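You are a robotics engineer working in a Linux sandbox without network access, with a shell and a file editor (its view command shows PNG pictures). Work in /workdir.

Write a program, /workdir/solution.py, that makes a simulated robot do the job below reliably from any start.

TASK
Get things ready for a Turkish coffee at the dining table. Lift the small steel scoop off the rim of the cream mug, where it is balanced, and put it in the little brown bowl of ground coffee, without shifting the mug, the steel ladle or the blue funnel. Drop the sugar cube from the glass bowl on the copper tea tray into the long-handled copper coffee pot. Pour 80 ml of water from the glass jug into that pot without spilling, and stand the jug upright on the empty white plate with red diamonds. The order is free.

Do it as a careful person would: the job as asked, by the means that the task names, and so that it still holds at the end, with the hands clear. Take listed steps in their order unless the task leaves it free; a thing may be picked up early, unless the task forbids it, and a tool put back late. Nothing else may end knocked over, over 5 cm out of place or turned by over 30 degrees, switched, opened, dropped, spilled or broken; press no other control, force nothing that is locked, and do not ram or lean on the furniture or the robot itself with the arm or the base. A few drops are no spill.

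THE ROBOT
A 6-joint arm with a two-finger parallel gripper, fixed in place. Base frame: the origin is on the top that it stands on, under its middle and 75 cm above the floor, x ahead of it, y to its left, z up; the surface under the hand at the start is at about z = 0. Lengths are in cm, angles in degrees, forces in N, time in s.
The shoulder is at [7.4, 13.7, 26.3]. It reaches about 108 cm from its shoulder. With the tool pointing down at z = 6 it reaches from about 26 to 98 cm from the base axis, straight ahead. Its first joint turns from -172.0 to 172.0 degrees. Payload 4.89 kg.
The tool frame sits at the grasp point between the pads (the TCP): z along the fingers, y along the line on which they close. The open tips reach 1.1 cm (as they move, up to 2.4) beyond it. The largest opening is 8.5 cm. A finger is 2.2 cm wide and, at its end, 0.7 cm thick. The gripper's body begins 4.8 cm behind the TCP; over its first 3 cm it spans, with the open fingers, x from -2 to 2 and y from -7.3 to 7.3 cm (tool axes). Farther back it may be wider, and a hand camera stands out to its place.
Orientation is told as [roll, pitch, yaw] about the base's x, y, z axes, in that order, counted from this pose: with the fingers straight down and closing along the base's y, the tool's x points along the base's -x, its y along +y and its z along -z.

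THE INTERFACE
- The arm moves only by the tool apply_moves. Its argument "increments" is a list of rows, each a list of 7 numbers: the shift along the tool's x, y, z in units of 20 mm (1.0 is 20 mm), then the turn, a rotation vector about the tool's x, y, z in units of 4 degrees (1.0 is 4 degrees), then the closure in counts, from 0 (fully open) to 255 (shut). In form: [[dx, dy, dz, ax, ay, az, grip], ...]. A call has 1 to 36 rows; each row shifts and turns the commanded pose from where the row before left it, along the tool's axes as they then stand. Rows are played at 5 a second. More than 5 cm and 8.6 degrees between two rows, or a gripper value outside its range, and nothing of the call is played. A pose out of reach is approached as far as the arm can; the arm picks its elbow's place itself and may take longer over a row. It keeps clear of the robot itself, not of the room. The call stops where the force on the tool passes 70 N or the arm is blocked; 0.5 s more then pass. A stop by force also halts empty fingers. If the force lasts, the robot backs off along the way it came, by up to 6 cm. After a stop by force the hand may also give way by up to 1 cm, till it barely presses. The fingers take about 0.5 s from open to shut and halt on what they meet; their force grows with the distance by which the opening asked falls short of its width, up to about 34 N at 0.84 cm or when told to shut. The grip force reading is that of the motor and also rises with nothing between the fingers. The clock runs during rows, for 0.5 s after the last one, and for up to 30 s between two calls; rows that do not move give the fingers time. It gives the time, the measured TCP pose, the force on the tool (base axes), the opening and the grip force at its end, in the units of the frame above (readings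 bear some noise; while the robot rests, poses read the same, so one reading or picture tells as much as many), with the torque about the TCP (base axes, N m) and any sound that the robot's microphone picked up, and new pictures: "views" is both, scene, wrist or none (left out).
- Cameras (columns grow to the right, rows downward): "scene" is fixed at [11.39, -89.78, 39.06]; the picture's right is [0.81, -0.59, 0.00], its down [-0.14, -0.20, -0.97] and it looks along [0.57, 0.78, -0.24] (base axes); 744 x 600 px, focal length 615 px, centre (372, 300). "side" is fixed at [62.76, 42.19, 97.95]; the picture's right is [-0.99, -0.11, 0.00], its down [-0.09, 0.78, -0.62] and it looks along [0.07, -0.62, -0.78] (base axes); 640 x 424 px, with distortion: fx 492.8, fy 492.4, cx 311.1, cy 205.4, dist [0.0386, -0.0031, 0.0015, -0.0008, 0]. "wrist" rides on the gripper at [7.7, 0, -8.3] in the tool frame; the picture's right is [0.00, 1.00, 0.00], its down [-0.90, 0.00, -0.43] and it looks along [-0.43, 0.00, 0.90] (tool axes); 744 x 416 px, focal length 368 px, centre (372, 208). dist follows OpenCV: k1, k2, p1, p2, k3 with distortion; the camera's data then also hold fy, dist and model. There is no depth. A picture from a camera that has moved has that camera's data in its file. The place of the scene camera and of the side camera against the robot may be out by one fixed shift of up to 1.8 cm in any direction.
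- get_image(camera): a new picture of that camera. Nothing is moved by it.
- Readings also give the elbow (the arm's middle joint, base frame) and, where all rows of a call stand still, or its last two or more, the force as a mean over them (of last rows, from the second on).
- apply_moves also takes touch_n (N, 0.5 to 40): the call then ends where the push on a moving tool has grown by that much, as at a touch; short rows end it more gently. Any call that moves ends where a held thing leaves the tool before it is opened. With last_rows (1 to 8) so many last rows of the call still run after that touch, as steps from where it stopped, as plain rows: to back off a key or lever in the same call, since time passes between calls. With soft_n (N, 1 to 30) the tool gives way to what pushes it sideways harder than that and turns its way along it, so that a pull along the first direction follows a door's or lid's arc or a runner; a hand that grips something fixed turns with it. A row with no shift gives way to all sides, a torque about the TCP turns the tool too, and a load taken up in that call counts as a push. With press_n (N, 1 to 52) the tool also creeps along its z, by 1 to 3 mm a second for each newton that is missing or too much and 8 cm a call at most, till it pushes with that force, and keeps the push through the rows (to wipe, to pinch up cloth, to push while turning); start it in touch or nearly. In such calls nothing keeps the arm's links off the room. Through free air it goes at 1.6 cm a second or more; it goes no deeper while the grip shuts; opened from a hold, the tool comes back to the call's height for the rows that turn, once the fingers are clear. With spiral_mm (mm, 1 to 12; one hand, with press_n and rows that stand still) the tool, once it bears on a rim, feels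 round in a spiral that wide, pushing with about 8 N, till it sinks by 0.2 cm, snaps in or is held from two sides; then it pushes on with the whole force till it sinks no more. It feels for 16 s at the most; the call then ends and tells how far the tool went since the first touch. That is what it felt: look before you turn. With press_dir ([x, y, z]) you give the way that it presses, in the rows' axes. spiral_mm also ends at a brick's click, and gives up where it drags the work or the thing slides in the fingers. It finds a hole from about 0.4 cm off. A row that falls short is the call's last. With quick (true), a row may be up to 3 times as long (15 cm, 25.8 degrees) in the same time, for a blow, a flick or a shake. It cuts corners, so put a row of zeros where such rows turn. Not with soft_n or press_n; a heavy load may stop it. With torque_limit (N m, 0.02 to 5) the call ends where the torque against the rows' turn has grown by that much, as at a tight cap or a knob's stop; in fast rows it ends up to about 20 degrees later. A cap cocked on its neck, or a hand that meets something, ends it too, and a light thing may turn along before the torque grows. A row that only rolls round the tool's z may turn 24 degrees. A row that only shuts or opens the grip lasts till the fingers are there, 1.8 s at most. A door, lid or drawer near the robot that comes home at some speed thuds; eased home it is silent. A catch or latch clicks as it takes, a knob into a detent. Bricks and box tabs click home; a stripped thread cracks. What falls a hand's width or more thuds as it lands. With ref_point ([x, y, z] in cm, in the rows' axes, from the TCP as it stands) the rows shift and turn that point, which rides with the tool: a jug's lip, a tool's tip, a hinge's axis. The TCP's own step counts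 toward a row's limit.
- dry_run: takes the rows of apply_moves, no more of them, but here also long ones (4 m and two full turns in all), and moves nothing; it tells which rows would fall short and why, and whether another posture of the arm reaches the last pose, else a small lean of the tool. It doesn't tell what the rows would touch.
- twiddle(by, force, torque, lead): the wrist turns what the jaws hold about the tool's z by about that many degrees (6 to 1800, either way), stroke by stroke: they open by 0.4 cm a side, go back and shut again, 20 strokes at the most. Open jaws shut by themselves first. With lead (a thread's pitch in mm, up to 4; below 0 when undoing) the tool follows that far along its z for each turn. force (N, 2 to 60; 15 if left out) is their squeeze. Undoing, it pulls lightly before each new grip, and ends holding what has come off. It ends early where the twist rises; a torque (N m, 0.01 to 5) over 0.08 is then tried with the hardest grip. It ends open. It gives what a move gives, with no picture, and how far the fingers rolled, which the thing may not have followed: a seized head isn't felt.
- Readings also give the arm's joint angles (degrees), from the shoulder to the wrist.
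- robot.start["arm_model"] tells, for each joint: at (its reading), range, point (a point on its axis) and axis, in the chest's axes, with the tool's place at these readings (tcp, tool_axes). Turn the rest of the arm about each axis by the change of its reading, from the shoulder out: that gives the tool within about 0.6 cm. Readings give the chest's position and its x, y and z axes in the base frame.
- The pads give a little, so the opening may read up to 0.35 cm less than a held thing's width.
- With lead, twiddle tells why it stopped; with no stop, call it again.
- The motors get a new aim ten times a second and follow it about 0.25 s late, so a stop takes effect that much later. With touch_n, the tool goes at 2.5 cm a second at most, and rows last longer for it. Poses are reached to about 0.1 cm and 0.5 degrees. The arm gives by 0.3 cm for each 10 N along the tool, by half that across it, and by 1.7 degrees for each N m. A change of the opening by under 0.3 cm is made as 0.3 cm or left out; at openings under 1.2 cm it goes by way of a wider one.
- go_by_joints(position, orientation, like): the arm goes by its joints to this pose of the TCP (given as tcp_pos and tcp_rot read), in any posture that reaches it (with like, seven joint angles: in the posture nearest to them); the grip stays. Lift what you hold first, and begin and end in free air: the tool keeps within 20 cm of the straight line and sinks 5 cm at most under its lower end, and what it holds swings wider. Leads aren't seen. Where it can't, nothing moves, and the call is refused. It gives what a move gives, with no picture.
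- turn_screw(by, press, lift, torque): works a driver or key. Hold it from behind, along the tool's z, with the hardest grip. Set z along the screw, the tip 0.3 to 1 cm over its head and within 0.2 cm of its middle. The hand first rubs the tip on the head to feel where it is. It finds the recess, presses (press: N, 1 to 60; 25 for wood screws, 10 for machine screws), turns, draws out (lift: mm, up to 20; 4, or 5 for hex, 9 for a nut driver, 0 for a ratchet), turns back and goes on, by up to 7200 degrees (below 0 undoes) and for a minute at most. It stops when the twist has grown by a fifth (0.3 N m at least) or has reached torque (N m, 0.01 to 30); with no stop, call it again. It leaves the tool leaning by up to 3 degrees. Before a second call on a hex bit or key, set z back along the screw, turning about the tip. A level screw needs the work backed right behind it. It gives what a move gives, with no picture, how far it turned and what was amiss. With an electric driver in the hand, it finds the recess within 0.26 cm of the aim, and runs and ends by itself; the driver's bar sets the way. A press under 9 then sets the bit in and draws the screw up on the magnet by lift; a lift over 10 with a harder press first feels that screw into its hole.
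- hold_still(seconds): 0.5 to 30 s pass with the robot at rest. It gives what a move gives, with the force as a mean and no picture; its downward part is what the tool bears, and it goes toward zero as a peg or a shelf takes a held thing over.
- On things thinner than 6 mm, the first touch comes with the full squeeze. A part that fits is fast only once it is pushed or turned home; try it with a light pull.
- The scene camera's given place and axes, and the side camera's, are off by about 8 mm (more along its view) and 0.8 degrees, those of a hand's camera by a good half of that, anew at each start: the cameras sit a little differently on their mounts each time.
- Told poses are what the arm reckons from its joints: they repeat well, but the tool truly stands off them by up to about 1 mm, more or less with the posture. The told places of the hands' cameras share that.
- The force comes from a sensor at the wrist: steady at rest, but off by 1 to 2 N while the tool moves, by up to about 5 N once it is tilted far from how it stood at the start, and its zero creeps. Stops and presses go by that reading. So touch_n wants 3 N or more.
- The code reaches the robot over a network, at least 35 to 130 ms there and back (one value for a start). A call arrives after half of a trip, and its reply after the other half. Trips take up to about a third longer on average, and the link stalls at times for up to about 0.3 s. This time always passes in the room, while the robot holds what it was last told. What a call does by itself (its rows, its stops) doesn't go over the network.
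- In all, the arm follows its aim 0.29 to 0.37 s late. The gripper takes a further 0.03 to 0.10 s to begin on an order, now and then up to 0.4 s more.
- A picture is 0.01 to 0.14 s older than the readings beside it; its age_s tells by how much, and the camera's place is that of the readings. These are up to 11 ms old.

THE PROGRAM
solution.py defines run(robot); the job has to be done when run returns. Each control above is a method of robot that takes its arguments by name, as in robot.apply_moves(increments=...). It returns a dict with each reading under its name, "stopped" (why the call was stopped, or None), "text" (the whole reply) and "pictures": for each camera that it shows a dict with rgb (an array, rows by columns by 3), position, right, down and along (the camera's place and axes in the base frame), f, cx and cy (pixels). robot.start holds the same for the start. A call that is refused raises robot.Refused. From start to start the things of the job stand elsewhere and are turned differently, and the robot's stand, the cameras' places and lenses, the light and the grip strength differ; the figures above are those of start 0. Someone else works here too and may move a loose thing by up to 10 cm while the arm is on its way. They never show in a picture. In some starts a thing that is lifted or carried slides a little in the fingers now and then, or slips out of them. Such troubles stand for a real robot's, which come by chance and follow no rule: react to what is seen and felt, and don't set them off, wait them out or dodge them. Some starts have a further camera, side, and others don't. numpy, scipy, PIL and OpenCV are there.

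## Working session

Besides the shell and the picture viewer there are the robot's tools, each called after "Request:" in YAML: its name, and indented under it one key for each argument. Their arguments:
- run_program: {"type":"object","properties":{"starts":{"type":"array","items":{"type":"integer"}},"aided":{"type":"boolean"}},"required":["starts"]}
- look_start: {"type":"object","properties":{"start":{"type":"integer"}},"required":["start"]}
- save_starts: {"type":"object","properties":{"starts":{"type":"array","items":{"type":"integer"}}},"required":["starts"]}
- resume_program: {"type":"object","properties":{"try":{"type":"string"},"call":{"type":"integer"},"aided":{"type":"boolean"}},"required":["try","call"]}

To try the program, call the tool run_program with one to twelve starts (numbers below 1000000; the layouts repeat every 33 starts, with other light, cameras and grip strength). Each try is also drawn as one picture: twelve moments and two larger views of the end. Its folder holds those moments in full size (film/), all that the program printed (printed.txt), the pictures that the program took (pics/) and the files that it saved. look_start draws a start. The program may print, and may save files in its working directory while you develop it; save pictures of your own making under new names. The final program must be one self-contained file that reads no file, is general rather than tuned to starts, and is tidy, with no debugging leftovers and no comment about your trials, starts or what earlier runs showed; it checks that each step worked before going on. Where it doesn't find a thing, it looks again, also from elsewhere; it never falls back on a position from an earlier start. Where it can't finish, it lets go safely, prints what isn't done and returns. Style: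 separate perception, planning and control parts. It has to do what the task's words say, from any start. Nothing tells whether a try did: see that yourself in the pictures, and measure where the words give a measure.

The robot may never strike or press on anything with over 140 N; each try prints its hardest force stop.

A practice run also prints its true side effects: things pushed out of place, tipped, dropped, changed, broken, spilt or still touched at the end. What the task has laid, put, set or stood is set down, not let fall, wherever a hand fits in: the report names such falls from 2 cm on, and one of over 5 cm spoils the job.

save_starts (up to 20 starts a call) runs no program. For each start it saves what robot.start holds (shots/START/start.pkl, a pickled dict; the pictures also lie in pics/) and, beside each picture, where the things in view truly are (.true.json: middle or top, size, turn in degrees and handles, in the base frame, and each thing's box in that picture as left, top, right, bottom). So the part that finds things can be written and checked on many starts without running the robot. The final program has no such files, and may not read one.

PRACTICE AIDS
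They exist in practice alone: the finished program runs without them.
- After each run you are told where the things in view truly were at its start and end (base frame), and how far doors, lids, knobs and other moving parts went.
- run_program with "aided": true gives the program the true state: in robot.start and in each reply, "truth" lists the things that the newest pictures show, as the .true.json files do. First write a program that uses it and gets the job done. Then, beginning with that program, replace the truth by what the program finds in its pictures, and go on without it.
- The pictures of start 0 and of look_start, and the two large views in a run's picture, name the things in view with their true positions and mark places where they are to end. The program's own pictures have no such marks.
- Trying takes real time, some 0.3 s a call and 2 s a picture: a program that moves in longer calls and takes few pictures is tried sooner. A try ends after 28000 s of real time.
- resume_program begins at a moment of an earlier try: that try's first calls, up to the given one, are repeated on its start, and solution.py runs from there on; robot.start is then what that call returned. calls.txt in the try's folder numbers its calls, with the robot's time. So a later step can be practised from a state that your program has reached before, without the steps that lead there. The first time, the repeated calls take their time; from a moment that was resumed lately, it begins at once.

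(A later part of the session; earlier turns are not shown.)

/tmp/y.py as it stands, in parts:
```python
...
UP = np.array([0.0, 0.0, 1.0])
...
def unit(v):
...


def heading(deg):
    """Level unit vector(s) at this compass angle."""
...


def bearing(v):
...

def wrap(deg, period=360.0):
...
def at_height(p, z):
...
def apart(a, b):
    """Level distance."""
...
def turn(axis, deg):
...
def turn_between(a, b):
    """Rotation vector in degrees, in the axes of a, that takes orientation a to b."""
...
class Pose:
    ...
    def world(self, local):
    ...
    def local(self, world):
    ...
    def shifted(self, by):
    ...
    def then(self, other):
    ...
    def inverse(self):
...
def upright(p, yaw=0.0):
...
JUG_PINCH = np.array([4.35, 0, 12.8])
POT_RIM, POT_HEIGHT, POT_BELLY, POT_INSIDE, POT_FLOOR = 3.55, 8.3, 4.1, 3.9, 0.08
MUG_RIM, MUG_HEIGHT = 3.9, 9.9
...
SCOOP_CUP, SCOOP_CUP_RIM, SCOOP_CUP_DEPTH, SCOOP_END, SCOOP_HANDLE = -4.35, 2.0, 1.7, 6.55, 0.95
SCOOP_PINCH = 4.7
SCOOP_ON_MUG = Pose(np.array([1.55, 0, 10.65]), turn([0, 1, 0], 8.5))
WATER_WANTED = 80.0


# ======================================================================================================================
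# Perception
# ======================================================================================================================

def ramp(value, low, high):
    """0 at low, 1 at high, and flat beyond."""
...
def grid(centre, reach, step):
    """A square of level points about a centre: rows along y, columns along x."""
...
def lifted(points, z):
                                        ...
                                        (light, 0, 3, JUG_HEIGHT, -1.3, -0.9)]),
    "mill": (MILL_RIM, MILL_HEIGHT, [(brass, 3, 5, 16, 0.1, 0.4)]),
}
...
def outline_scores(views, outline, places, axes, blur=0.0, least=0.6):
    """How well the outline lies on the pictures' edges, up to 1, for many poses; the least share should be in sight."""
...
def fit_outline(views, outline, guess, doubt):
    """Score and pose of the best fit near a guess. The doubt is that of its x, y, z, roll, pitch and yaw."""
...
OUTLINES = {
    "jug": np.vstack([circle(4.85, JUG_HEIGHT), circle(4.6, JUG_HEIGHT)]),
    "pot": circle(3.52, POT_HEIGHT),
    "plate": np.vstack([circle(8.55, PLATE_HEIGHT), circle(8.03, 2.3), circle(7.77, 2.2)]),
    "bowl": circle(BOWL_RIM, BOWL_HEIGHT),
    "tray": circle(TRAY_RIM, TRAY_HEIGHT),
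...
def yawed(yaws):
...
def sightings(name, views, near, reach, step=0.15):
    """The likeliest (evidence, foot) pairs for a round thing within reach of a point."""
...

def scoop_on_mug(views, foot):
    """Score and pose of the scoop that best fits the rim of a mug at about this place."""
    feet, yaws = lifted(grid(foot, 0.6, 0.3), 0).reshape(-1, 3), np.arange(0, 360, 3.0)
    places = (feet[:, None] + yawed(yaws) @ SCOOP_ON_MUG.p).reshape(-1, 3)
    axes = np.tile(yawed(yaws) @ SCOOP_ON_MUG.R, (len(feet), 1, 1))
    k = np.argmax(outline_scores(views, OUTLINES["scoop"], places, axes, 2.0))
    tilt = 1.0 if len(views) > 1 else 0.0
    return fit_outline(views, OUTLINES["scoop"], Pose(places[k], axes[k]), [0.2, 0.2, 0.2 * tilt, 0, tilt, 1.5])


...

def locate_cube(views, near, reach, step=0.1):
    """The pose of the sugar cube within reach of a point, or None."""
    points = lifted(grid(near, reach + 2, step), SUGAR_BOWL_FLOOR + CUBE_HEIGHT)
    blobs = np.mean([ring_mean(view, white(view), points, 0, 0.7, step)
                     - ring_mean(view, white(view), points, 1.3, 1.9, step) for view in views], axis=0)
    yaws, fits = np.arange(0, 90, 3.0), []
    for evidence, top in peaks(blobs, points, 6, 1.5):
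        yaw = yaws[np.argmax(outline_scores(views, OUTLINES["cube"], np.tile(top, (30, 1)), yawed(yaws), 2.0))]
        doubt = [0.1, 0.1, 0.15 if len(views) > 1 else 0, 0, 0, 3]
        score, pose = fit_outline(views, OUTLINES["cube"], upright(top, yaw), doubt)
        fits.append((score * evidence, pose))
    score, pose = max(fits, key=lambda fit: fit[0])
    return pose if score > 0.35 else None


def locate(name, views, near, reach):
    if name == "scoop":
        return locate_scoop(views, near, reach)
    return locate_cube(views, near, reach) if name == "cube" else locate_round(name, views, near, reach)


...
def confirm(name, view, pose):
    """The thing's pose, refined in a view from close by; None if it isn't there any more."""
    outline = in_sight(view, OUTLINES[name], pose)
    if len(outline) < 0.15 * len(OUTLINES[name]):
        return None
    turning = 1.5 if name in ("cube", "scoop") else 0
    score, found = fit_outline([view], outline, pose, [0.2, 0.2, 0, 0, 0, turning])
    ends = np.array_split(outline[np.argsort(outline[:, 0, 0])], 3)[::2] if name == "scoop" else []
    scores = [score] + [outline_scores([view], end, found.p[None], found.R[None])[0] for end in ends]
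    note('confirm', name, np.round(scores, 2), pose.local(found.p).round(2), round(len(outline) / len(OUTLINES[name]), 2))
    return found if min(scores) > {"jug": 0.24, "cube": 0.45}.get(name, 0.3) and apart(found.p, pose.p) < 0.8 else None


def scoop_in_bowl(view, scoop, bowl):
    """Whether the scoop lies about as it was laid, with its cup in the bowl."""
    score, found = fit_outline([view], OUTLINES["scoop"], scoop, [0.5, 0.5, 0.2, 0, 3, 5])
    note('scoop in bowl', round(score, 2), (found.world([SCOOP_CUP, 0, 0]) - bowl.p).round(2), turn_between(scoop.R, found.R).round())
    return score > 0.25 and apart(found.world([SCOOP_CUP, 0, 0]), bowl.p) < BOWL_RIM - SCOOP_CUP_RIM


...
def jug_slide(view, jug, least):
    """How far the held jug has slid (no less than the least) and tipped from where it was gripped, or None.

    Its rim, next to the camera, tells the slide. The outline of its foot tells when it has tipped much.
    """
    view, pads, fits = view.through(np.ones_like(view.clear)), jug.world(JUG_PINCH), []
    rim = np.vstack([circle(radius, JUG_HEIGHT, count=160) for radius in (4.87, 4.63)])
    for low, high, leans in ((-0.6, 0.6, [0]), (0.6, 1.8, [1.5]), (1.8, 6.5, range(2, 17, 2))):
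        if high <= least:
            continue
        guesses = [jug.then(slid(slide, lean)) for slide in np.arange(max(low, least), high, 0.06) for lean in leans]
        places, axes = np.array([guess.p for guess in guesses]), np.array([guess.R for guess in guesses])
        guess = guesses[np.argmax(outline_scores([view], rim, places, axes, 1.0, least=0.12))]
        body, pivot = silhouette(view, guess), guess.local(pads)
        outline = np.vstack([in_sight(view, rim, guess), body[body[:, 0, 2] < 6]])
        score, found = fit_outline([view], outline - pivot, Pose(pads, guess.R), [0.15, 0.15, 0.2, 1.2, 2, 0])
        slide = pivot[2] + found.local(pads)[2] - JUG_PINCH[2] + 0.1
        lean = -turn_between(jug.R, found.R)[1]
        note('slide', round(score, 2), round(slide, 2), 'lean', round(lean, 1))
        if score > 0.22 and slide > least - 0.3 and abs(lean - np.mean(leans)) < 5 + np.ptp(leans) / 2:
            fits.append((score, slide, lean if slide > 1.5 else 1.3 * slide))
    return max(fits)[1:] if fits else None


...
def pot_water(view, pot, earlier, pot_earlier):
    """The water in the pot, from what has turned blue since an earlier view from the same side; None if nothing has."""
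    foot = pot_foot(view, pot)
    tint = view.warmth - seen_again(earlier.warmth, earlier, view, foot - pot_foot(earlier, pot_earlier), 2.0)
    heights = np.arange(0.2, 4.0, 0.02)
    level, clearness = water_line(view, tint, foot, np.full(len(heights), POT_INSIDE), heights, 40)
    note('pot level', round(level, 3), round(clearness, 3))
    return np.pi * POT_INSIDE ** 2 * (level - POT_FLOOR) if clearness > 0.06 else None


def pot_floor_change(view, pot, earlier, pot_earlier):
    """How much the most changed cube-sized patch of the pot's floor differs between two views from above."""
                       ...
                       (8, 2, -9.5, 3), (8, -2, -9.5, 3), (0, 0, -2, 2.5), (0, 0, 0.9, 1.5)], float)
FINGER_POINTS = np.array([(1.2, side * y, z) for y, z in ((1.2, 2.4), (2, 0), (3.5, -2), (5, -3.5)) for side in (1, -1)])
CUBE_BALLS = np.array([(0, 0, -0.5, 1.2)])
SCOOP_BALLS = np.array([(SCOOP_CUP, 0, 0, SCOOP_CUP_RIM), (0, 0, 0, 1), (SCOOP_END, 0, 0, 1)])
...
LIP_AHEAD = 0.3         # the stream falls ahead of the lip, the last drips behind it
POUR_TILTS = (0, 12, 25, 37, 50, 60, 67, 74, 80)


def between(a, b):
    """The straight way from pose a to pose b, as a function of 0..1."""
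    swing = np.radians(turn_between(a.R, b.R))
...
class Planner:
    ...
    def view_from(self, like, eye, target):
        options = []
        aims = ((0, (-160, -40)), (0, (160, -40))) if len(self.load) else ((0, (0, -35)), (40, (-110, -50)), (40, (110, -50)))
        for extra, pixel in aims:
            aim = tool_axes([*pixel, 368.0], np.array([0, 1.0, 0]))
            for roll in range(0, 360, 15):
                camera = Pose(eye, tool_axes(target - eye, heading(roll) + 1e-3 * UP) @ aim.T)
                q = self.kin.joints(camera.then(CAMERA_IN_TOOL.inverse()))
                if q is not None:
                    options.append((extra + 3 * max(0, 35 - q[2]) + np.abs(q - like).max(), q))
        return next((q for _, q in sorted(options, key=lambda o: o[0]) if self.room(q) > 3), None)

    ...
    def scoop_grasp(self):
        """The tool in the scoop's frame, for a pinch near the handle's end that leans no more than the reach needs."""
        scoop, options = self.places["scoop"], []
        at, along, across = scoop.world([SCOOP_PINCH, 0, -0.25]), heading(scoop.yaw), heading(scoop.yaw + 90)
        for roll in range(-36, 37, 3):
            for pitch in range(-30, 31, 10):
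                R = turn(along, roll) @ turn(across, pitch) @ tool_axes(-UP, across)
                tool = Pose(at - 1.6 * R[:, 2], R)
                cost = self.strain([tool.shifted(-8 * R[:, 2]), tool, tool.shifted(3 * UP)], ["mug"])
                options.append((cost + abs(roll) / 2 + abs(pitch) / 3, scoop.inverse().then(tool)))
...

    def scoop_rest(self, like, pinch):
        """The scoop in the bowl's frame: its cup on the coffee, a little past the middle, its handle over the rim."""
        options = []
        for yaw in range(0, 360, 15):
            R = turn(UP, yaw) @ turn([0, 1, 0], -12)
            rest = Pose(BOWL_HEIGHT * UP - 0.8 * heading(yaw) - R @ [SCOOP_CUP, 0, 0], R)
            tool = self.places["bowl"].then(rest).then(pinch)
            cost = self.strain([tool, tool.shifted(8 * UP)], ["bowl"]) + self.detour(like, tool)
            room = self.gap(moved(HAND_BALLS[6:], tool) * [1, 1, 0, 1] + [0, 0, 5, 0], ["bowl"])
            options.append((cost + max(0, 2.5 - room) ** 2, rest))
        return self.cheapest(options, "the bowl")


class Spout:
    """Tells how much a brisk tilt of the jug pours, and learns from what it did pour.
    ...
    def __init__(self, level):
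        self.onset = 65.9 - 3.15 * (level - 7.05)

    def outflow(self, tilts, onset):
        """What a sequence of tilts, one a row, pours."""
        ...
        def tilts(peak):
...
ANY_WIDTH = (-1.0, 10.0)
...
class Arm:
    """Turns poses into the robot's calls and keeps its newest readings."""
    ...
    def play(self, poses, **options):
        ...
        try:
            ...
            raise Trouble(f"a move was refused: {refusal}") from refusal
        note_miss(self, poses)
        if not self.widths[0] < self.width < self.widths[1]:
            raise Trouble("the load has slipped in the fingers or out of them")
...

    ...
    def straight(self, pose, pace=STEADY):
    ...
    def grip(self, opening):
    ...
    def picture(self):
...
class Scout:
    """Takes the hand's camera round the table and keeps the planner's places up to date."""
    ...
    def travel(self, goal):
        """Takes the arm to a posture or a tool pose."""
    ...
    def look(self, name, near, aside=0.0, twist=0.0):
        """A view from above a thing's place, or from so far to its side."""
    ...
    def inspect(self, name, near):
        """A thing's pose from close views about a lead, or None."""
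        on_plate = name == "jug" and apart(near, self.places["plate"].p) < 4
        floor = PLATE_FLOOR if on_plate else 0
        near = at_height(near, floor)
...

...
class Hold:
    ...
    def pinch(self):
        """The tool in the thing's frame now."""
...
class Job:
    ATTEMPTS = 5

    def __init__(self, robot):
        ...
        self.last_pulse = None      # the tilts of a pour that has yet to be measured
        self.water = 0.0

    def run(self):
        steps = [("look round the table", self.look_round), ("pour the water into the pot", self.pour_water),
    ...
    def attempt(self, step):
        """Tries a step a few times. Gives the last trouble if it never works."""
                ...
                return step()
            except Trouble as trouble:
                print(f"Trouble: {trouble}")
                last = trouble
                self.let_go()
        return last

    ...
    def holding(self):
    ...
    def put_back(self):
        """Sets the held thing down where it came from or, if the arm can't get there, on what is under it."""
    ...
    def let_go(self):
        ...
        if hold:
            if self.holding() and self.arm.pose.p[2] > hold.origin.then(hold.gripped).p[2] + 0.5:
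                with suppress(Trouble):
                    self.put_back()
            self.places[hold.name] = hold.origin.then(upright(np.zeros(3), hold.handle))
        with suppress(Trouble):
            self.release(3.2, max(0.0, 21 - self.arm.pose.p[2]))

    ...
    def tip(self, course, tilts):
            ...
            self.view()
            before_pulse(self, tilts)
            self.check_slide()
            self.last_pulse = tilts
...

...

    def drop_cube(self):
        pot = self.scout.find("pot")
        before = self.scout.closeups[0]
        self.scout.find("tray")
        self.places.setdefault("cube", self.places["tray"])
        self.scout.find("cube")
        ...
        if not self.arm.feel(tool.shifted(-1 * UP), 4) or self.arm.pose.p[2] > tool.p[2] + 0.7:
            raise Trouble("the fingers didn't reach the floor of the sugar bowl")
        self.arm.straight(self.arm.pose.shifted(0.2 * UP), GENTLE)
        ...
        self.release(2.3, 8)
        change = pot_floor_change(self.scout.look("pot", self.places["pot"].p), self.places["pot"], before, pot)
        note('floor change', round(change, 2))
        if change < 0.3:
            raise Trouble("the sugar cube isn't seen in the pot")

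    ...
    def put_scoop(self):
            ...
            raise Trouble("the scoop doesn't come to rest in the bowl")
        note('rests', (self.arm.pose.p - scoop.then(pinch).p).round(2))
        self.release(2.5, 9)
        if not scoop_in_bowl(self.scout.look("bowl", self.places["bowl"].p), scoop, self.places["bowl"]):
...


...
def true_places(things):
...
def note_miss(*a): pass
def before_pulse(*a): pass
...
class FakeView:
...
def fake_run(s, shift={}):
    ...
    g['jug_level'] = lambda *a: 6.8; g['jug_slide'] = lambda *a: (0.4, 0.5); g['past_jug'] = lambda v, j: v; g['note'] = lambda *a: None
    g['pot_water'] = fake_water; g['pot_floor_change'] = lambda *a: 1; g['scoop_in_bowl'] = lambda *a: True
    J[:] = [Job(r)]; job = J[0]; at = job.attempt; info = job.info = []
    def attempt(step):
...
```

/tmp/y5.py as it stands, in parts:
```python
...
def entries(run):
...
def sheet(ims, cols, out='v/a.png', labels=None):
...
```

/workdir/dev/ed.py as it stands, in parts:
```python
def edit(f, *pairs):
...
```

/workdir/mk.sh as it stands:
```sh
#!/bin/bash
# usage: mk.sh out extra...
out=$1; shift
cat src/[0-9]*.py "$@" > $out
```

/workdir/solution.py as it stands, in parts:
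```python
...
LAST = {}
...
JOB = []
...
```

View /workdir/v/a.png

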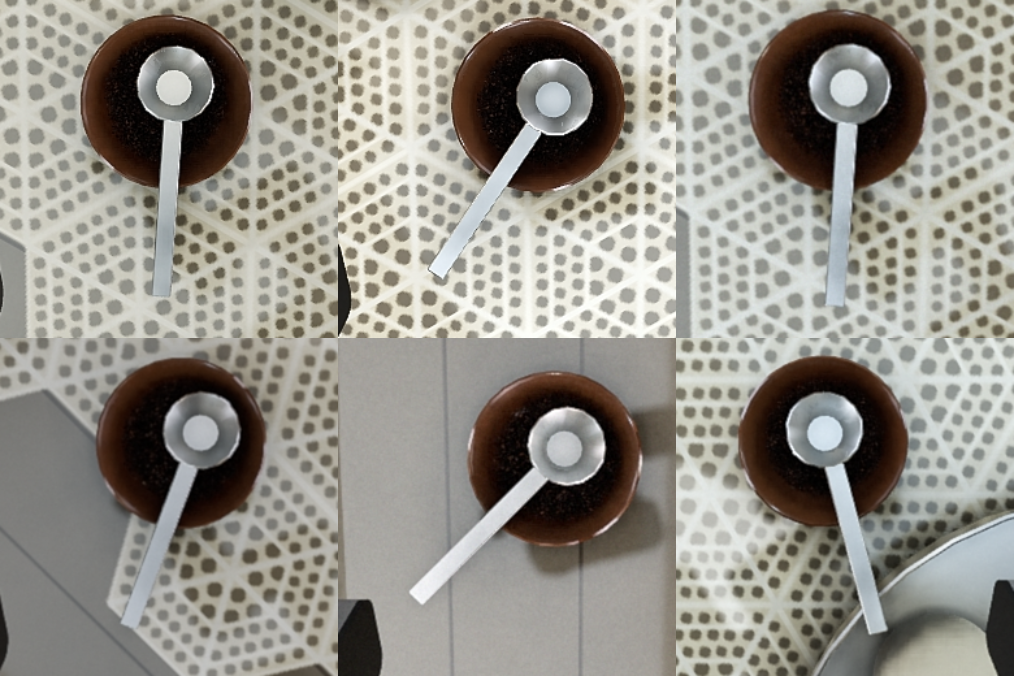

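```bash
cd /workdir; cp -r src /tmp/src_019; cat > /tmp/e.py <<'EOF'
import sys; sys.path.insert(0,'dev')
from ed import *
edit('src/15_things.py', "3.9, 0.08", "3.9, 0.22",
"""SCOOP_PINCH = 4.7
SCOOP_ON_MUG = Pose(np.array([1.55, 0, 10.65]), turn([0, 1, 0], 8.5))
""", """# How it rests, in the frame of the mug or of its own cup's foot.
SCOOP_ON_MUG = Pose(np.array([1.55, 0, 10.65]), turn([0, 1, 0], 8.5))
SCOOP_ON_TABLE = Pose(np.array([4.3, 0, 1.2]), turn([0, 1, 0], 8.5))
""")
edit('src/30_find.py', """    "mill": (MILL""", """    "cup": (SCOOP_CUP_RIM, SCOOP_CUP_DEPTH, [(coloured, 0, 1.8, 1, 0.3, 0.1)]),
    "mill": (MILL""")
between('src/34_locate.py', "def scoop_on_mug", "def locate_cube", '''def scoop_about(views, foot, rest):
    """Score and pose of the scoop that best fits a way of resting, turned any way about this place."""
    feet, yaws = lifted(grid(foot, 0.6, 0.3), 0).reshape(-1, 3), np.arange(0, 360, 3.0)
    places = (feet[:, None] + yawed(yaws) @ rest.p).reshape(-1, 3)
    axes = np.tile(yawed(yaws) @ rest.R, (len(feet), 1, 1))
    k = np.argmax(outline_scores(views, OUTLINES["scoop"], places, axes, 2.0))
    tilt = 1.0 if len(views) > 1 else 0.0
    return fit_outline(views, OUTLINES["scoop"], Pose(places[k], axes[k]), [0.2, 0.2, 0.2 * tilt, 0, tilt, 1.5])


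def locate_scoop(views, near, reach):
    """The pose of the scoop within reach of a point, on the mug or else on the table, or None."""
    for name, rest, least in (("mug", SCOOP_ON_MUG, 0.3), ("cup", SCOOP_ON_TABLE, 0.4)):
        feet = sightings(name, views, at_height(near, 0), reach + rest.p[0])
        score, pose = max((scoop_about(views, foot, rest) for _, foot in feet), key=lambda fit: fit[0])
        if score > least:
            return pose
    return None


''')
edit('src/34_locate.py',
"""    note('confirm', name, np.round(scores, 2), pose.local(found.p).round(2), round(len(outline) / len(OUTLINES[name]), 2))
""", "",
"""    note('scoop in bowl', round(score, 2), (found.world([SCOOP_CUP, 0, 0]) - bowl.p).round(2), turn_between(scoop.R, found.R).round())
""", "",
"""        note('slide', round(score, 2), round(slide, 2), 'lean', round(lean, 1))
""", "",
"0.15 if len(views) > 1 else 0, 0, 0, 3]", "0.3 if len(views) > 1 else 0, 0, 0, 3]")
edit('src/36_gauge.py', """    note('pot level', round(level, 3), round(clearness, 3))
""", "")
edit('src/50_plan.py',
"""FINGER_POINTS = np.array([(1.2, side * y, z) for y, z in ((1.2, 2.4), (2, 0), (3.5, -2), (5, -3.5)) for side in (1, -1)])
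""", """FINGER_POINTS = np.array([(1.2, side * y, z) for side in (1, -1)
                          for y, z in ((1.2, 2.4), (2, 0), (3.5, -2), (5, -3.5))])
""",
"""        aims = ((0, (-160, -40)), (0, (160, -40))) if len(self.load) else ((0, (0, -35)), (40, (-110, -50)), (40, (110, -50)))
        for extra, pixel in aims:
""", """        for extra, pixel in AIMS_PAST_LOAD if len(self.load) else AIMS:
""",
"""POUR_TILTS = (0, 12, 25, 37, 50, 60, 67, 74, 80)
""", """POUR_TILTS = (0, 12, 25, 37, 50, 60, 67, 74, 80)
# Where in the picture, from its middle, a target may be brought, each with a cost.
AIMS = ((0, (0, -35)), (40, (-110, -50)), (40, (110, -50)))
AIMS_PAST_LOAD = ((0, (-160, -40)), (0, (160, -40)))
""",
'''        """The tool in the scoop's frame, for a pinch near the handle's end that leans no more than the reach needs."""
        scoop, options = self.places["scoop"], []
        at, along, across = scoop.world([SCOOP_PINCH, 0, -0.25]), heading(scoop.yaw), heading(scoop.yaw + 90)
''', '''        """The tool in the scoop's frame, for a pinch on its handle that leans no more than the reach needs.

        The pinch lies outside the mug's rim or, on the table, where the handle stands clear of it.
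        """
        scoop, options = self.places["scoop"], []
        at = scoop.world([4.7, 0, -0.25] if on_mug(scoop) else [-0.3, 0, -0.1])
        along, across = heading(scoop.yaw), heading(scoop.yaw + 90)
''',
'''        """The scoop in the bowl's frame: its cup on the coffee, a little past the middle, its handle over the rim."""
        options = []
''', '''        """The scoop in the bowl's frame: its cup on the coffee, a little past the middle, its handle over the rim.

        The handle is kept from pointing at the mug, whose wide tray may reach close to the bowl.
        """
        bowl, options = self.places["bowl"], []
        to_mug = bearing(self.places.get("mug", bowl).p - bowl.p)
''',
"BOWL_HEIGHT * UP - 0.8 * heading(yaw)", "BOWL_HEIGHT * UP - 1.15 * heading(yaw)",
'''            tool = self.places["bowl"].then(rest).then(pinch)
''', '''            tool = bowl.then(rest).then(pinch)
''',
"options.append((cost + max(0, 2.5 - room) ** 2, rest))", "options.append((cost + max(0, 2.5 - room) ** 2 + 25 * ramp(abs(wrap(yaw - to_mug)), 100, 40), rest))",
"self.onset = 65.9 - 3.15 * (level - 7.05)", "self.onset = 64.6 - 3.4 * (level - 7.3)")
edit('src/15_things.py', """WATER_WANTED = 80.0
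""", """WATER_WANTED = 80.0


def on_mug(scoop):
    return scoop.p[2] > MUG_HEIGHT / 2
""")
edit('src/60_arm.py', """        note_miss(self, poses)
""", "")
edit('src/70_job.py', """            before_pulse(self, tilts)
""", "",
"""        note('rests', (self.arm.pose.p - scoop.then(pinch).p).round(2))
""", "",
"""                if name == "scoop":
""", """                if name == "scoop" and on_mug(pose):
""",
"ATTEMPTS = 5", "ATTEMPTS = 7",
"""        self.water = 0.0
""", """        self.water = 0.0
        self.unsweetened = None     # a view of the pot before the cube, and its place then
""",
"""            except Trouble as trouble:
                print(f"Trouble: {trouble}")
                last = trouble
""", """            except Exception as trouble:    # whatever it is, the hand has to let go safely
                last = str(trouble) if isinstance(trouble, Trouble) else repr(trouble)
                print(f"Trouble: {last}")
""",
"""            if self.holding() and self.arm.pose.p[2] > hold.origin.then(hold.gripped).p[2] + 0.5:
                with suppress(Trouble):
                    self.put_back()
            self.places[hold.name] = hold.origin.then(upright(np.zeros(3), hold.handle))
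""", """            if self.holding() and self.arm.pose.p[2] > hold.origin.then(hold.gripped).p[2] + 0.5:
                with suppress(Trouble):
                    self.put_back()
            left = self.arm.pose.then(hold.pinch.inverse())
            self.places[hold.name] = upright(at_height(left.p, 0), left.yaw + hold.handle)
""",
"""        on_plate = name == "jug" and apart(near, self.places["plate"].p) < 4
""", """        on_plate = name == "jug" and "plate" in self.places and apart(near, self.places["plate"].p) < 4
""",
"""    def drop_cube(self):
        pot = self.scout.find("pot")
        before = self.scout.closeups[0]
        self.scout.find("tray")
""", '''    def cube_in_pot(self):
        """Whether something has come to lie in the pot since this was first asked."""
        pot = self.scout.find("pot")
        self.unsweetened = self.unsweetened or (self.scout.closeups[0], pot)
        return pot_floor_change(self.scout.closeups[0], pot, *self.unsweetened) > 0.3

    def drop_cube(self):
        if self.cube_in_pot():
            return
        self.scout.find("tray")
''',
"""        change = pot_floor_change(self.scout.look("pot", self.places["pot"].p), self.places["pot"], before, pot)
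        note('floor change', round(change, 2))
        if change < 0.3:
""", """        if not self.cube_in_pot():
""",
"the floor of the sugar bowl", "the floor beside the cube")
EOF
python3 /tmp/e.py
cat > dev/log.py <<'EOF'


import pickle, sys, time, traceback
LOG = []; NOTES = open('notes.txt', 'w')
CLOCK = [0.0]; LAST = {}; JOB = []
def note(*a):
    print(f'{CLOCK[0]:.0f}', *a, file=NOTES, flush=True)
def callers(): return '/'.join(f.name for f in traceback.extract_stack() if f.name not in ('run', 'attempt', 'view', 'callers', 'picture', '<listcomp>', '<module>', '_picture'))[-70:]
def watch(things, t):
    for x in things or []:
        if 'centre' not in x or 'size' not in x or x['name'] in ('walnut', 'tea glass', 'tea saucer', 'tea spoon', 'meze plate'): continue
        key = x['name']; old = LAST.get(key); held = JOB[0].hold.name if JOB[0].hold else '-'
        if old and apart(old[0], x['centre']) > 0.8 and not (held in key and key != 'ground coffee bowl'): note('MOVED', key, old, '->', x['centre'], 'tcp', JOB[0].arm.reading['tcp_pos'])
        LAST[key] = (x['centre'], t)
def _picture(self):
    r = self.robot.get_image(camera='wrist'); pic = dict(r['pictures']['wrist'], opening=self.width); CLOCK[0] = r.get('t', self.reading['t']); job = JOB[0]
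    watch(r.get('truth'), CLOCK[0])
    LOG.append(dict(tag=callers(), opening=self.width, truth=r.get('truth'), reading={k: v for k, v in self.reading.items() if k not in ('pictures', 'truth', 'text')},
                    mount=(job.scout.mount.p, job.scout.mount.R), places={k: (v.p, v.R) for k, v in job.places.items()},
                    hold=job.hold and (job.hold.name, job.hold.pinch.p, job.hold.pinch.R, job.hold.handle)))
    note('pic', len(LOG), LOG[-1]['tag'].split('Job')[-1][-50:], self.width)
    if job.hold and r.get('truth'):
        t = [x for x in r['truth'] if x['name'] in ('glass jug', 'coffee scoop', 'sugar cube') and job.hold.name in x['name']]
        if t: note('   true in tool', self.pose.local(t[0]['centre']).round(2), 'tilt', t[0]['tilt'], 'F', self.reading['contact_force'])
    pickle.dump(LOG, open('log.pkl', 'wb'))
    return pic
Arm.picture = _picture
def spy(name, text):
    f = globals()[name]
    def g(*a, **k):
        r = f(*a, **k); t = text(r, *a)
        if t: note(t)
        return r
    globals()[name] = g
FIT = [0]
spy('fit_outline', lambda r, *a: FIT.__setitem__(0, round(r[0], 2)))
spy('confirm', lambda r, name, v, p: f'confirm {name} {FIT[0]} {r and p.local(r.p).round(2)}')
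spy('jug_slide', lambda r, *a: f'slide {r and np.round(r, 2)}')
spy('water_line', lambda r, *a: f'line {np.round(r, 3)}')
spy('pot_floor_change', lambda r, *a: f'floor change {r:.2f}')
spy('scoop_in_bowl', lambda r, *a: f'scoop in bowl {r} {FIT[0]}')
_find = Scout.find
def find(self, name):
    p = _find(self, name); T = true_places(LOG[-1]['truth'] or [])
    note('found', name, p.p.round(2), round(p.yaw), *(['err', (p.p - T[name].p).round(2), round(wrap(p.yaw - T[name].yaw, 90))] if name in T else []))
    return p
Scout.find = find
_spout = Spout.__init__
def spout(self, level): _spout(self, level); note('level', round(level, 3), 'onset', round(self.onset, 2))
Spout.__init__ = spout
_let_go = Job.let_go
def let_go(self):
    note('TROUBLE', repr(sys.exc_info()[1]), self.arm.reading['tcp_pos'], self.arm.width, self.arm.reading['contact_force'])
    if not isinstance(sys.exc_info()[1], Trouble): note(traceback.format_exc())
    self.arm.robot.get_image(camera='scene'); self.arm.picture(); _let_go(self)
Job.let_go = let_go
_play = Arm.play
def play(arm, poses, **k):
    try: return _play(arm, poses, **k)
    finally:
        if arm.reading['t'] > 900: raise Late
        if JOB[0].hold and abs(arm.width - LAST.get('w', 0)) > 0.03: note('width', arm.width, arm.reading['tcp_pos'], arm.reading['t'])
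        LAST['w'] = arm.width
        CLOCK[0] = arm.reading['t']; d = np.linalg.norm(arm.pose.p - poses[-1].p); a = np.linalg.norm(turn_between(arm.pose.R, poses[-1].R))
        if arm.reading['stopped'] and 'changed by as much' not in str(arm.reading['stopped']) or (not arm.reading['stopped'] and (d > 0.5 or a > 2)): note('miss', round(d, 2), round(a, 1), arm.reading['stopped'], arm.reading['tcp_pos'], callers()[-40:])
        if 'heard' in arm.reading['text'] or 'sound' in arm.reading['text']: note('SOUND', [l for l in arm.reading['text'].splitlines() if 'heard' in l or 'sound' in l])
Arm.play = play
_learn = Spout.learn
def learn(self, tilts, poured):
    o = self.onset; _learn(self, tilts, poured); note('POURED', round(poured, 1), 'of', round(self.outflow(tilts, o), 1), 'onset', round(o, 2), '-> was', round(self.onset - poured / self.ML_PER_DEGREE, 2), 'tilts', tilts.round(2).tolist())
Spout.learn = learn
def run(robot):
    JOB.append(Job(robot)); watch(robot.start.get('truth'), 0); t0 = time.process_time()
    try: JOB[0].run(); note('cpu', round(time.process_time() - t0)); AFTER(JOB[0])
    except Late: print('dev: too late')
class Late(BaseException): pass
def AFTER(job): pass
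EOF
cat > dev/drop.py <<'EOF'


# Lets the cube and the scoop fall once, and spoils remembered places once, to try the recoveries.
DONE = set()
_carry = Job.carry
def carry(self, name, plan, height):
    held = self.hold.name
    if held != 'jug' and held not in DONE:
        DONE.add(held); to = self.places[name].p; here = self.arm.pose.p
        if held == 'scoop': spot = to + 11 * heading(bearing(here - to) + 70); z = 7
        else: spot = to + 12 * unit(at_height(here - to, 0)); z = 7
        goal = Pose(at_height(spot, 24), self.arm.pose.R); self.scout.travel(goal); self.arm.straight(Pose(at_height(spot, z), goal.R))
        self.arm.grip(3.0) if False else None
        w, self.arm.widths = self.arm.widths, ANY_WIDTH; o = self.arm.opening; self.arm.grip(3.0); self.arm.straight(self.arm.pose.shifted(6 * UP)); self.arm.widths = w; self.arm.grip(o)
    return _carry(self, name, plan, height)
Job.carry = carry
def only(self):
    for step in (self.look_round, self.drop_cube, self.put_scoop): print(step.__name__, self.attempt(step))
Job.run = only
Job.ATTEMPTS = 3
EOF
./mk.sh /tmp/clean.py; awk 'length>120{print FILENAME": "FNR}' src/*.py; grep -n "note" /tmp/clean.py
./mk.sh solution.py dev/truth.py dev/log.py dev/drop.py
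echo 'for s in eval(sys.argv[1]): fake_run(s)' > /tmp/x4.py; sed -i "s/g\['pot_floor_change'\] = lambda \*a: 1/g['pot_floor_change'] = lambda v, p, e, q: 1 * (v is not e)/" dev/fake.py; ./mk.sh /tmp/y.py dev/truth.py dev/load.py dev/fake.py /tmp/x4.py; python3 /tmp/y.py "[0,29]" | uniq
```

```text
1025:        """Takes note of what a pulse has poured."""
0 All done, with 80 ml in the pot.
      49(1) px 132/89 d0.5 px 132/89 d0.5 114(5) pitch 0 h -54 131(0) 172(1) 216(1)  []
29 All done, with 80 ml in the pot.
      43(1) px 126/136 d0.5 px 126/136 d0.5 115(5) pitch 13 h -54 133(0) 180(2) 225(1)  []
```

Request:
run_program:
  starts: [4,23,29,9]
  aided: true

```text
start 4: the program ran to its end; ended at 320 s after 159 calls; force stops 0; side effects: none; picture: runs/020_start4/film.png
truly, at the start (base frame, cm): ladle middle [111.0, -27.0, 4.8], turned 90.0 degrees; funnel middle [122.0, -26.0, 6.7], turned 90.0 degrees; mug middle [101.0, -27.8, 5.2], turned -90.0 degrees; coffee scoop middle [101.0, -24.3, 9.9], turned 90.0 degrees; ground coffee bowl middle [75.5, -19.4, 1.5], turned 155.0 degrees; sugar cube middle [46.1, -39.4, 1.5], turned 4.0 degrees; copper coffee pot middle [71.5, -43.0, 5.3], turned 180.0 degrees; glass jug middle [78.2, 3.8, 8.5], turned -172.0 degrees; meze plate middle [44.4, -3.6, 1.3], turned 160.0 degrees
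truly, at the end (base frame, cm): ladle middle [111.0, -27.0, 4.8], turned 90.0 degrees; funnel middle [122.0, -26.0, 6.7], turned 90.0 degrees; mug middle [101.0, -27.8, 5.2], turned -90.0 degrees; coffee scoop middle [75.3, -16.0, 2.5], turned 90.0 degrees; ground coffee bowl middle [75.3, -19.5, 1.5], turned 153.0 degrees; sugar cube middle [65.0, -41.6, 0.6], turned 2.0 degrees; copper coffee pot middle [71.4, -43.6, 5.3], turned -161.0 degrees; glass jug middle [78.2, 3.8, 8.5], turned -172.0 degrees; meze plate middle [44.4, -3.6, 1.3], turned 160.0 degrees; tea glass middle [53.0, -26.0, 5.6], turned 0.0 degrees; tea saucer middle [53.0, -26.0, 1.5], turned 0.0 degrees; tea spoon middle [55.5, -36.1, 0.6], turned 90.0 degrees; tea tray middle [47.0, -32.0, 1.0], turned 0.0 degrees; tea glass middle [41.0, -26.0, 5.6], turned 0.0 degrees; tea saucer middle [41.0, -26.0, 1.5], turned 0.0 degrees; sugar bowl middle [47.0, -38.7, 2.0], turned 0.0 degrees
truly, parts that move: coffee mill crank turns from 0 (shut) to 360 (open) degrees: -0 at the start, -0 to -0 on the way, -0 at the end; nutcracker lever turns from 0 (shut) to 60 (open) degrees: -0 at the start, -0 to -0 on the way, -0 at the end
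look_round None
Trouble: the load has slipped in the fingers or out of them
Trouble: the cube is nowhere to be seen
drop_cube None
Trouble: the load has slipped in the fingers or out of them
put_scoop None

start 23: the program ran to its end; ended at 395 s after 197 calls; force stops 0; side effects: none; picture: runs/020_start23/film.png
truly, at the start (base frame, cm): ladle middle [22.6, -31.1, 4.8], turned -45.0 degrees; funnel middle [15.6, -39.6, 6.7], turned -45.0 degrees; mug middle [33.0, -24.2, 5.2], turned 131.0 degrees; coffee scoop middle [35.3, -26.8, 9.9], turned -50.0 degrees; ground coffee bowl middle [60.0, -32.1, 1.5], turned 69.0 degrees; sugar cube middle [59.7, 23.6, 1.5], turned -131.0 degrees; copper coffee pot middle [39.3, 8.2, 5.3], turned 45.0 degrees; glass jug middle [67.6, -15.0, 8.5], turned 5.0 degrees; meze plate middle [90.5, -2.5, 1.3], turned 97.0 degrees; tea glass middle [64.3, 9.2, 5.6], turned -135.0 degrees
truly, at the end (base frame, cm): ladle middle [22.6, -31.1, 4.8], turned -45.0 degrees; funnel middle [15.6, -39.6, 6.7], turned -45.0 degrees; mug middle [33.0, -24.2, 5.2], turned 131.0 degrees; coffee scoop middle [63.3, -33.0, 2.5], turned -15.0 degrees; ground coffee bowl middle [60.0, -32.1, 1.5], turned 68.0 degrees; sugar cube middle [44.7, 11.8, 0.6], turned -139.0 degrees; copper coffee pot middle [39.1, 8.3, 5.3], turned 48.0 degrees; glass jug middle [67.6, -15.0, 8.5], turned 5.0 degrees; meze plate middle [90.5, -2.5, 1.3], turned 97.0 degrees; tea glass middle [64.3, 9.2, 5.6], turned -135.0 degrees; tea saucer middle [64.3, 9.2, 1.5], turned -135.0 degrees
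truly, parts that move: coffee mill crank turns from 0 (shut) to 360 (open) degrees: -0 at the start, -0 to -0 on the way, -0 at the end
look_round None
Trouble: the load has slipped in the fingers or out of them
Trouble: the cube is nowhere to be seen
Trouble: the cube is nowhere to be seen
drop_cube the cube is nowhere to be seen
Trouble: the load has slipped in the fingers or out of them
put_scoop None

start 29: the program ran to its end; ended at 402 s after 209 calls; force stops 0; side effects: none; picture: runs/020_start29/film.png
truly, at the start (base frame, cm): ladle middle [29.7, -24.0, 4.8], turned -45.0 degrees; funnel middle [22.6, -32.5, 6.7], turned -45.0 degrees; mug middle [35.2, -15.0, 5.2], turned -48.0 degrees; coffee scoop middle [32.9, -12.4, 9.9], turned 132.0 degrees; ground coffee bowl middle [45.8, -4.0, 1.5], turned 8.0 degrees; sugar cube middle [66.8, 30.6, 1.5], turned -131.0 degrees; copper coffee pot middle [46.3, 15.2, 5.3], turned 45.0 degrees; glass jug middle [63.2, -14.2, 8.5], turned -135.0 degrees; meze plate middle [102.3, 13.5, 1.3], turned 63.0 degrees; walnut middle [45.4, 42.6, 2.6], turned -45.0 degrees; walnut middle [45.4, 46.5, 2.6], turned -135.0 degrees; walnut middle [49.3, 42.6, 2.6], turned 45.0 degrees; walnut middle [49.3, 46.5, 2.6], turned 135.0 degrees; meze plate middle [47.4, 44.6, 1.3], turned -135.0 degrees
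truly, at the end (base frame, cm): ladle middle [29.7, -24.0, 4.8], turned -45.0 degrees; funnel middle [22.6, -32.5, 6.7], turned -45.0 degrees; mug middle [35.2, -15.0, 5.2], turned -48.0 degrees; coffee scoop middle [48.7, -5.8, 2.5], turned -31.0 degrees; ground coffee bowl middle [45.8, -4.0, 1.5], turned 8.0 degrees; sugar cube middle [51.8, 18.7, 0.6], turned -125.0 degrees; copper coffee pot middle [46.2, 15.4, 5.3], turned 48.0 degrees; glass jug middle [63.2, -14.2, 8.5], turned -135.0 degrees; meze plate middle [102.3, 13.5, 1.3], turned 63.0 degrees; round baking tray middle [29.0, -24.7, 1.8], turned -135.0 degrees; tea glass middle [71.4, 16.3, 5.6], turned -135.0 degrees; tea spoon middle [62.5, 21.7, 0.6], turned -45.0 degrees; tea saucer middle [71.4, 16.3, 1.5], turned -135.0 degrees
truly, parts that move: coffee mill crank turns from 0 (shut) to 360 (open) degrees: -0 at the start, -0 to -0 on the way, -0 at the end
look_round None
Trouble: the load has slipped in the fingers or out of them
Trouble: the cube is nowhere to be seen
Trouble: the cube is nowhere to be seen
drop_cube the cube is nowhere to be seen
Trouble: a pose is out of reach
put_scoop None

start 9: the program ran to its end; ended at 648 s after 301 calls; force stops 0; side effects: none; picture: runs/020_start9/film.png
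truly, at the start (base frame, cm): ladle middle [111.0, -27.0, 4.8], turned 90.0 degrees; funnel middle [122.0, -26.0, 6.7], turned 90.0 degrees; mug middle [101.0, -27.8, 5.2], turned -90.0 degrees; coffee scoop middle [101.0, -24.3, 9.9], turned 90.0 degrees; ground coffee bowl middle [85.8, -15.5, 1.5], turned 25.0 degrees; sugar cube middle [46.1, -39.4, 1.5], turned 4.0 degrees; copper coffee pot middle [71.5, -43.0, 5.3], turned 180.0 degrees; glass jug middle [69.8, -23.0, 8.5], turned -79.0 degrees; meze plate middle [64.7, 5.6, 1.3], turned 176.0 degrees; coffee mill crank middle [23.5, -31.0, 19.3], turned to -0.0 degrees (shut 0.0, open 360.0); sugar bowl middle [47.0, -38.5, 2.0], turned 0.0 degrees; tea glass middle [41.0, -26.0, 5.6], turned 0.0 degrees; tea spoon middle [38.5, -36.1, 0.6], turned 90.0 degrees; tea glass middle [53.0, -26.0, 5.6], turned 0.0 degrees; tea tray middle [47.0, -32.0, 1.0], turned 0.0 degrees; tea saucer middle [41.0, -26.0, 1.5], turned 0.0 degrees
truly, at the end (base frame, cm): ladle middle [111.0, -27.0, 4.8], turned 90.0 degrees; funnel middle [122.0, -26.0, 6.7], turned 90.0 degrees; mug middle [101.0, -27.8, 5.2], turned -90.0 degrees; coffee scoop middle [93.2, -10.2, 0.5], turned 89.0 degrees; ground coffee bowl middle [85.8, -15.5, 1.5], turned 25.0 degrees; sugar cube middle [65.2, -41.7, 0.6], turned 4.0 degrees; copper coffee pot middle [71.4, -43.2, 5.3], turned -177.0 degrees; glass jug middle [69.8, -23.0, 8.5], turned -79.0 degrees; meze plate middle [64.7, 5.6, 1.3], turned 176.0 degrees
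truly, parts that move: coffee mill crank turns from 0 (shut) to 360 (open) degrees: -0 at the start, -0 to -0 on the way, -0 at the end; nutcracker lever turns from 0 (shut) to 60 (open) degrees: -0 at the start, -0 to -0 on the way, -0 at the end
look_round None
Trouble: the load has slipped in the fingers or out of them
Trouble: the cube is nowhere to be seen
Trouble: the cube is nowhere to be seen
drop_cube the cube is nowhere to be seen
Trouble: the load has slipped in the fingers or out of them
Trouble: the scoop is nowhere to be seen
Trouble: the scoop is nowhere to be seen
put_scoop the scoop is nowhere to be seen
```

```bash
cd /workdir; grep -H -E "floor change|TROUBLE|found (cube|scoop)|scoop in" runs/020_*/notes.txt | cut -c10-170; cat > /tmp/x5.py <<'EOF'
ims = []
for s in (4, 23, 29, 9):
    L = entries(f'020_start{s}'); k = [i for i, e in enumerate(L) if 'let_go' in e['tag']][0]
    e = [e for e in L[k:] if 'drop_cube/find' in e['tag'] and 'cube_in' not in e['tag']][1]; ims.append(cv2.imread(e['file'])); print(e['n'], e['tag'], e['P']['cube'].p.round(1))
L = entries('020_start9'); k = [i for i, e in enumerate(L) if 'let_go' in e['tag'] ][3]
for e in L[k + 2:k + 4]: ims.append(cv2.imread(e['file'])); print(e['n'], e['tag'])
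sheet([cv2.resize(i, None, fx=.7, fy=.7) for i in ims], 2)
EOF
./mk.sh /tmp/y5.py dev/truth.py dev/load.py dev/logs.py /tmp/x5.py && python3 /tmp/y5.py | cut -c1-700
```

```text
start23/notes.txt:57 found scoop [ 35.29 -26.82  10.65] -49 err [-0.01 -0.02  0.75] 1
start23/notes.txt:89 floor change 0.00
start23/notes.txt:101 found cube [59.86 23.63  2.06] 49 err [0.16 0.03 0.56] 0
start23/notes.txt:123 TROUBLE Trouble('the load has slipped in the fingers or out of them') [44.83, 11.73, 12.93] 1.25 [-0.4, 0.1, -0.7]
start23/notes.txt:134 floor change 0.20
start23/notes.txt:207 TROUBLE Trouble('the cube is nowhere to be seen') [68.34, 15.54, 15.63] 8.51 [-0.7, 0.1, 0.4]
start23/notes.txt:219 floor change 0.23
start23/notes.txt:293 TROUBLE Trouble('the cube is nowhere to be seen') [68.39, 15.72, 15.54] 8.51 [-1.2, 0.4, 0.5]
start23/notes.txt:313 found scoop [ 35.31 -26.85  10.54] -49 err [ 0.01 -0.05  0.64] 1
start23/notes.txt:338 TROUBLE Trouble('the load has slipped in the fingers or out of them') [55.35, -42.08, 13.02] 0.0 [0.0, -0.1, -0.4]
start23/notes.txt:356 found scoop [ 52.6  -38.97   1.18] -48 err [0.1  0.03 0.68] 0
start23/notes.txt:395 scoop in bowl True 0.68
start29/notes.txt:56 found scoop [ 32.89 -12.49  10.68] 132 err [-0.01 -0.09  0.78] 0
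start29/notes.txt:90 floor change 0.00
start29/notes.txt:102 found cube [66.79 30.45  2.07] 49 err [-0.01 -0.15  0.57] 0
start29/notes.txt:124 TROUBLE Trouble('the load has slipped in the fingers or out of them') [51.82, 18.6, 12.97] 1.24 [0.4, -0.2, 0.1]
start29/notes.txt:134 floor change 0.15
start29/notes.txt:207 TROUBLE Trouble('the cube is nowhere to be seen') [76.4, 21.25, 15.53] 8.52 [0.4, -1.0, 0.2]
start29/notes.txt:218 floor change 0.29
start29/notes.txt:292 TROUBLE Trouble('the cube is nowhere to be seen') [76.43, 21.24, 15.55] 8.52 [0.8, -0.8, 0.5]
start29/notes.txt:308 found scoop [ 32.88 -12.49  10.65] 131 err [-0.02 -0.09  0.75] -1
start29/notes.txt:329 TROUBLE Trouble('a pose is out of reach') [29.71, -10.11, 18.14] 1.0 [0.8, -0.1, -0.6]
start29/notes.txt:356 found scoop [ 32.74 -12.69  10.83] 131 err [-0.06 -0.19  0.83] -1
start29/notes.txt:402 scoop in bowl True 0.61
start4/notes.txt:56 found scoop [100.86 -24.18  10.6 ] 90 err [-0.14  0.12  0.7 ] 0
start4/notes.txt:87 floor change 0.00
start4/notes.txt:101 found cube [ 46.04 -39.36   2.08] 4 err [-0.06  0.04  0.58] 0
start4/notes.txt:124 TROUBLE Trouble('the load has slipped in the fingers or out of them') [65.1, -41.43, 13.02] 1.19 [-0.4, -0.2, -0.3]
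start4/notes.txt:135 floor change 0.27
start4/notes.txt:208 TROUBLE Trouble('the cube is nowhere to be seen') [52.5, -32.1, 15.52] 8.5 [-1.1, -0.7, -0.2]
start4/notes.txt:221 floor change 0.34
start4/notes.txt:234 found scoop [100.91 -24.13  10.72] 90 err [-0.09  0.17  0.82] 0
start4/notes.txt:262 TROUBLE Trouble('the load has slipped in the fingers or out of them') [79.28, -9.11, 12.99] 0.0 [0.4, -0.7, -0.6]
start4/notes.txt:282 found scoop [ 80.92 -12.56   1.27] 90 err [-0.08  0.04  0.77] 1
start4/notes.txt:320 scoop in bowl True 0.62
start9/notes.txt:62 found scoop [101.02 -24.22  10.76] 90 err [0.02 0.08 0.86] 0
start9/notes.txt:95 floor change 0.00
start9/notes.txt:108 found cube [ 46.15 -39.31   1.99] 4 err [0.05 0.09 0.49] 0
start9/notes.txt:130 TROUBLE Trouble('the load has slipped in the fingers or out of them') [65.15, -41.53, 13.01] 1.2 [0.2, 0.6, -1.1]
start9/notes.txt:141 floor change 0.14
start9/notes.txt:212 TROUBLE Trouble('the cube is nowhere to be seen') [47.88, -27.14, 15.6] 8.52 [0.6, -0.5, -0.6]
start9/notes.txt:225 floor change 0.11
start9/notes.txt:297 TROUBLE Trouble('the cube is nowhere to be seen') [51.83, -26.63, 15.59] 8.52 [0.7, -0.5, 0.2]
start9/notes.txt:314 found scoop [101.01 -24.21  10.75] 90 err [0.01 0.09 0.85] 0
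start9/notes.txt:340 TROUBLE Trouble('the load has slipped in the fingers or out of them') [92.62, -6.67, 13.06] 0.0 [0.3, -0.3, -0.5]
start9/notes.txt:488 TROUBLE Trouble('the scoop is nowhere to be seen') [80.51, 22.32, 21.61] 8.52 [0.5, -0.2, 0.1]
start9/notes.txt:640 TROUBLE Trouble('the scoop is nowhere to be seen') [80.34, 22.17, 21.72] 8.52 [0.2, -0.4, -0.1]
25 _run_module_as_main/_run_code/only/drop_cube/find/find/inspect/look [ 65.1 -41.4   0. ]
25 _run_module_as_main/_run_code/only/drop_cube/find/find/inspect/look [44.8 11.7  0. ]
25 _run_module_as_main/_run_code/only/drop_cube/find/find/inspect/look [51.9 18.6  0. ]
25 _run_module_as_main/_run_code/only/drop_cube/find/find/inspect/look [ 65.1 -41.5   0. ]
73 _run_module_as_main/_run_code/only/put_scoop/find/find/inspect/look
74 _run_module_as_main/_run_code/only/put_scoop/find/find/leads/survey
```

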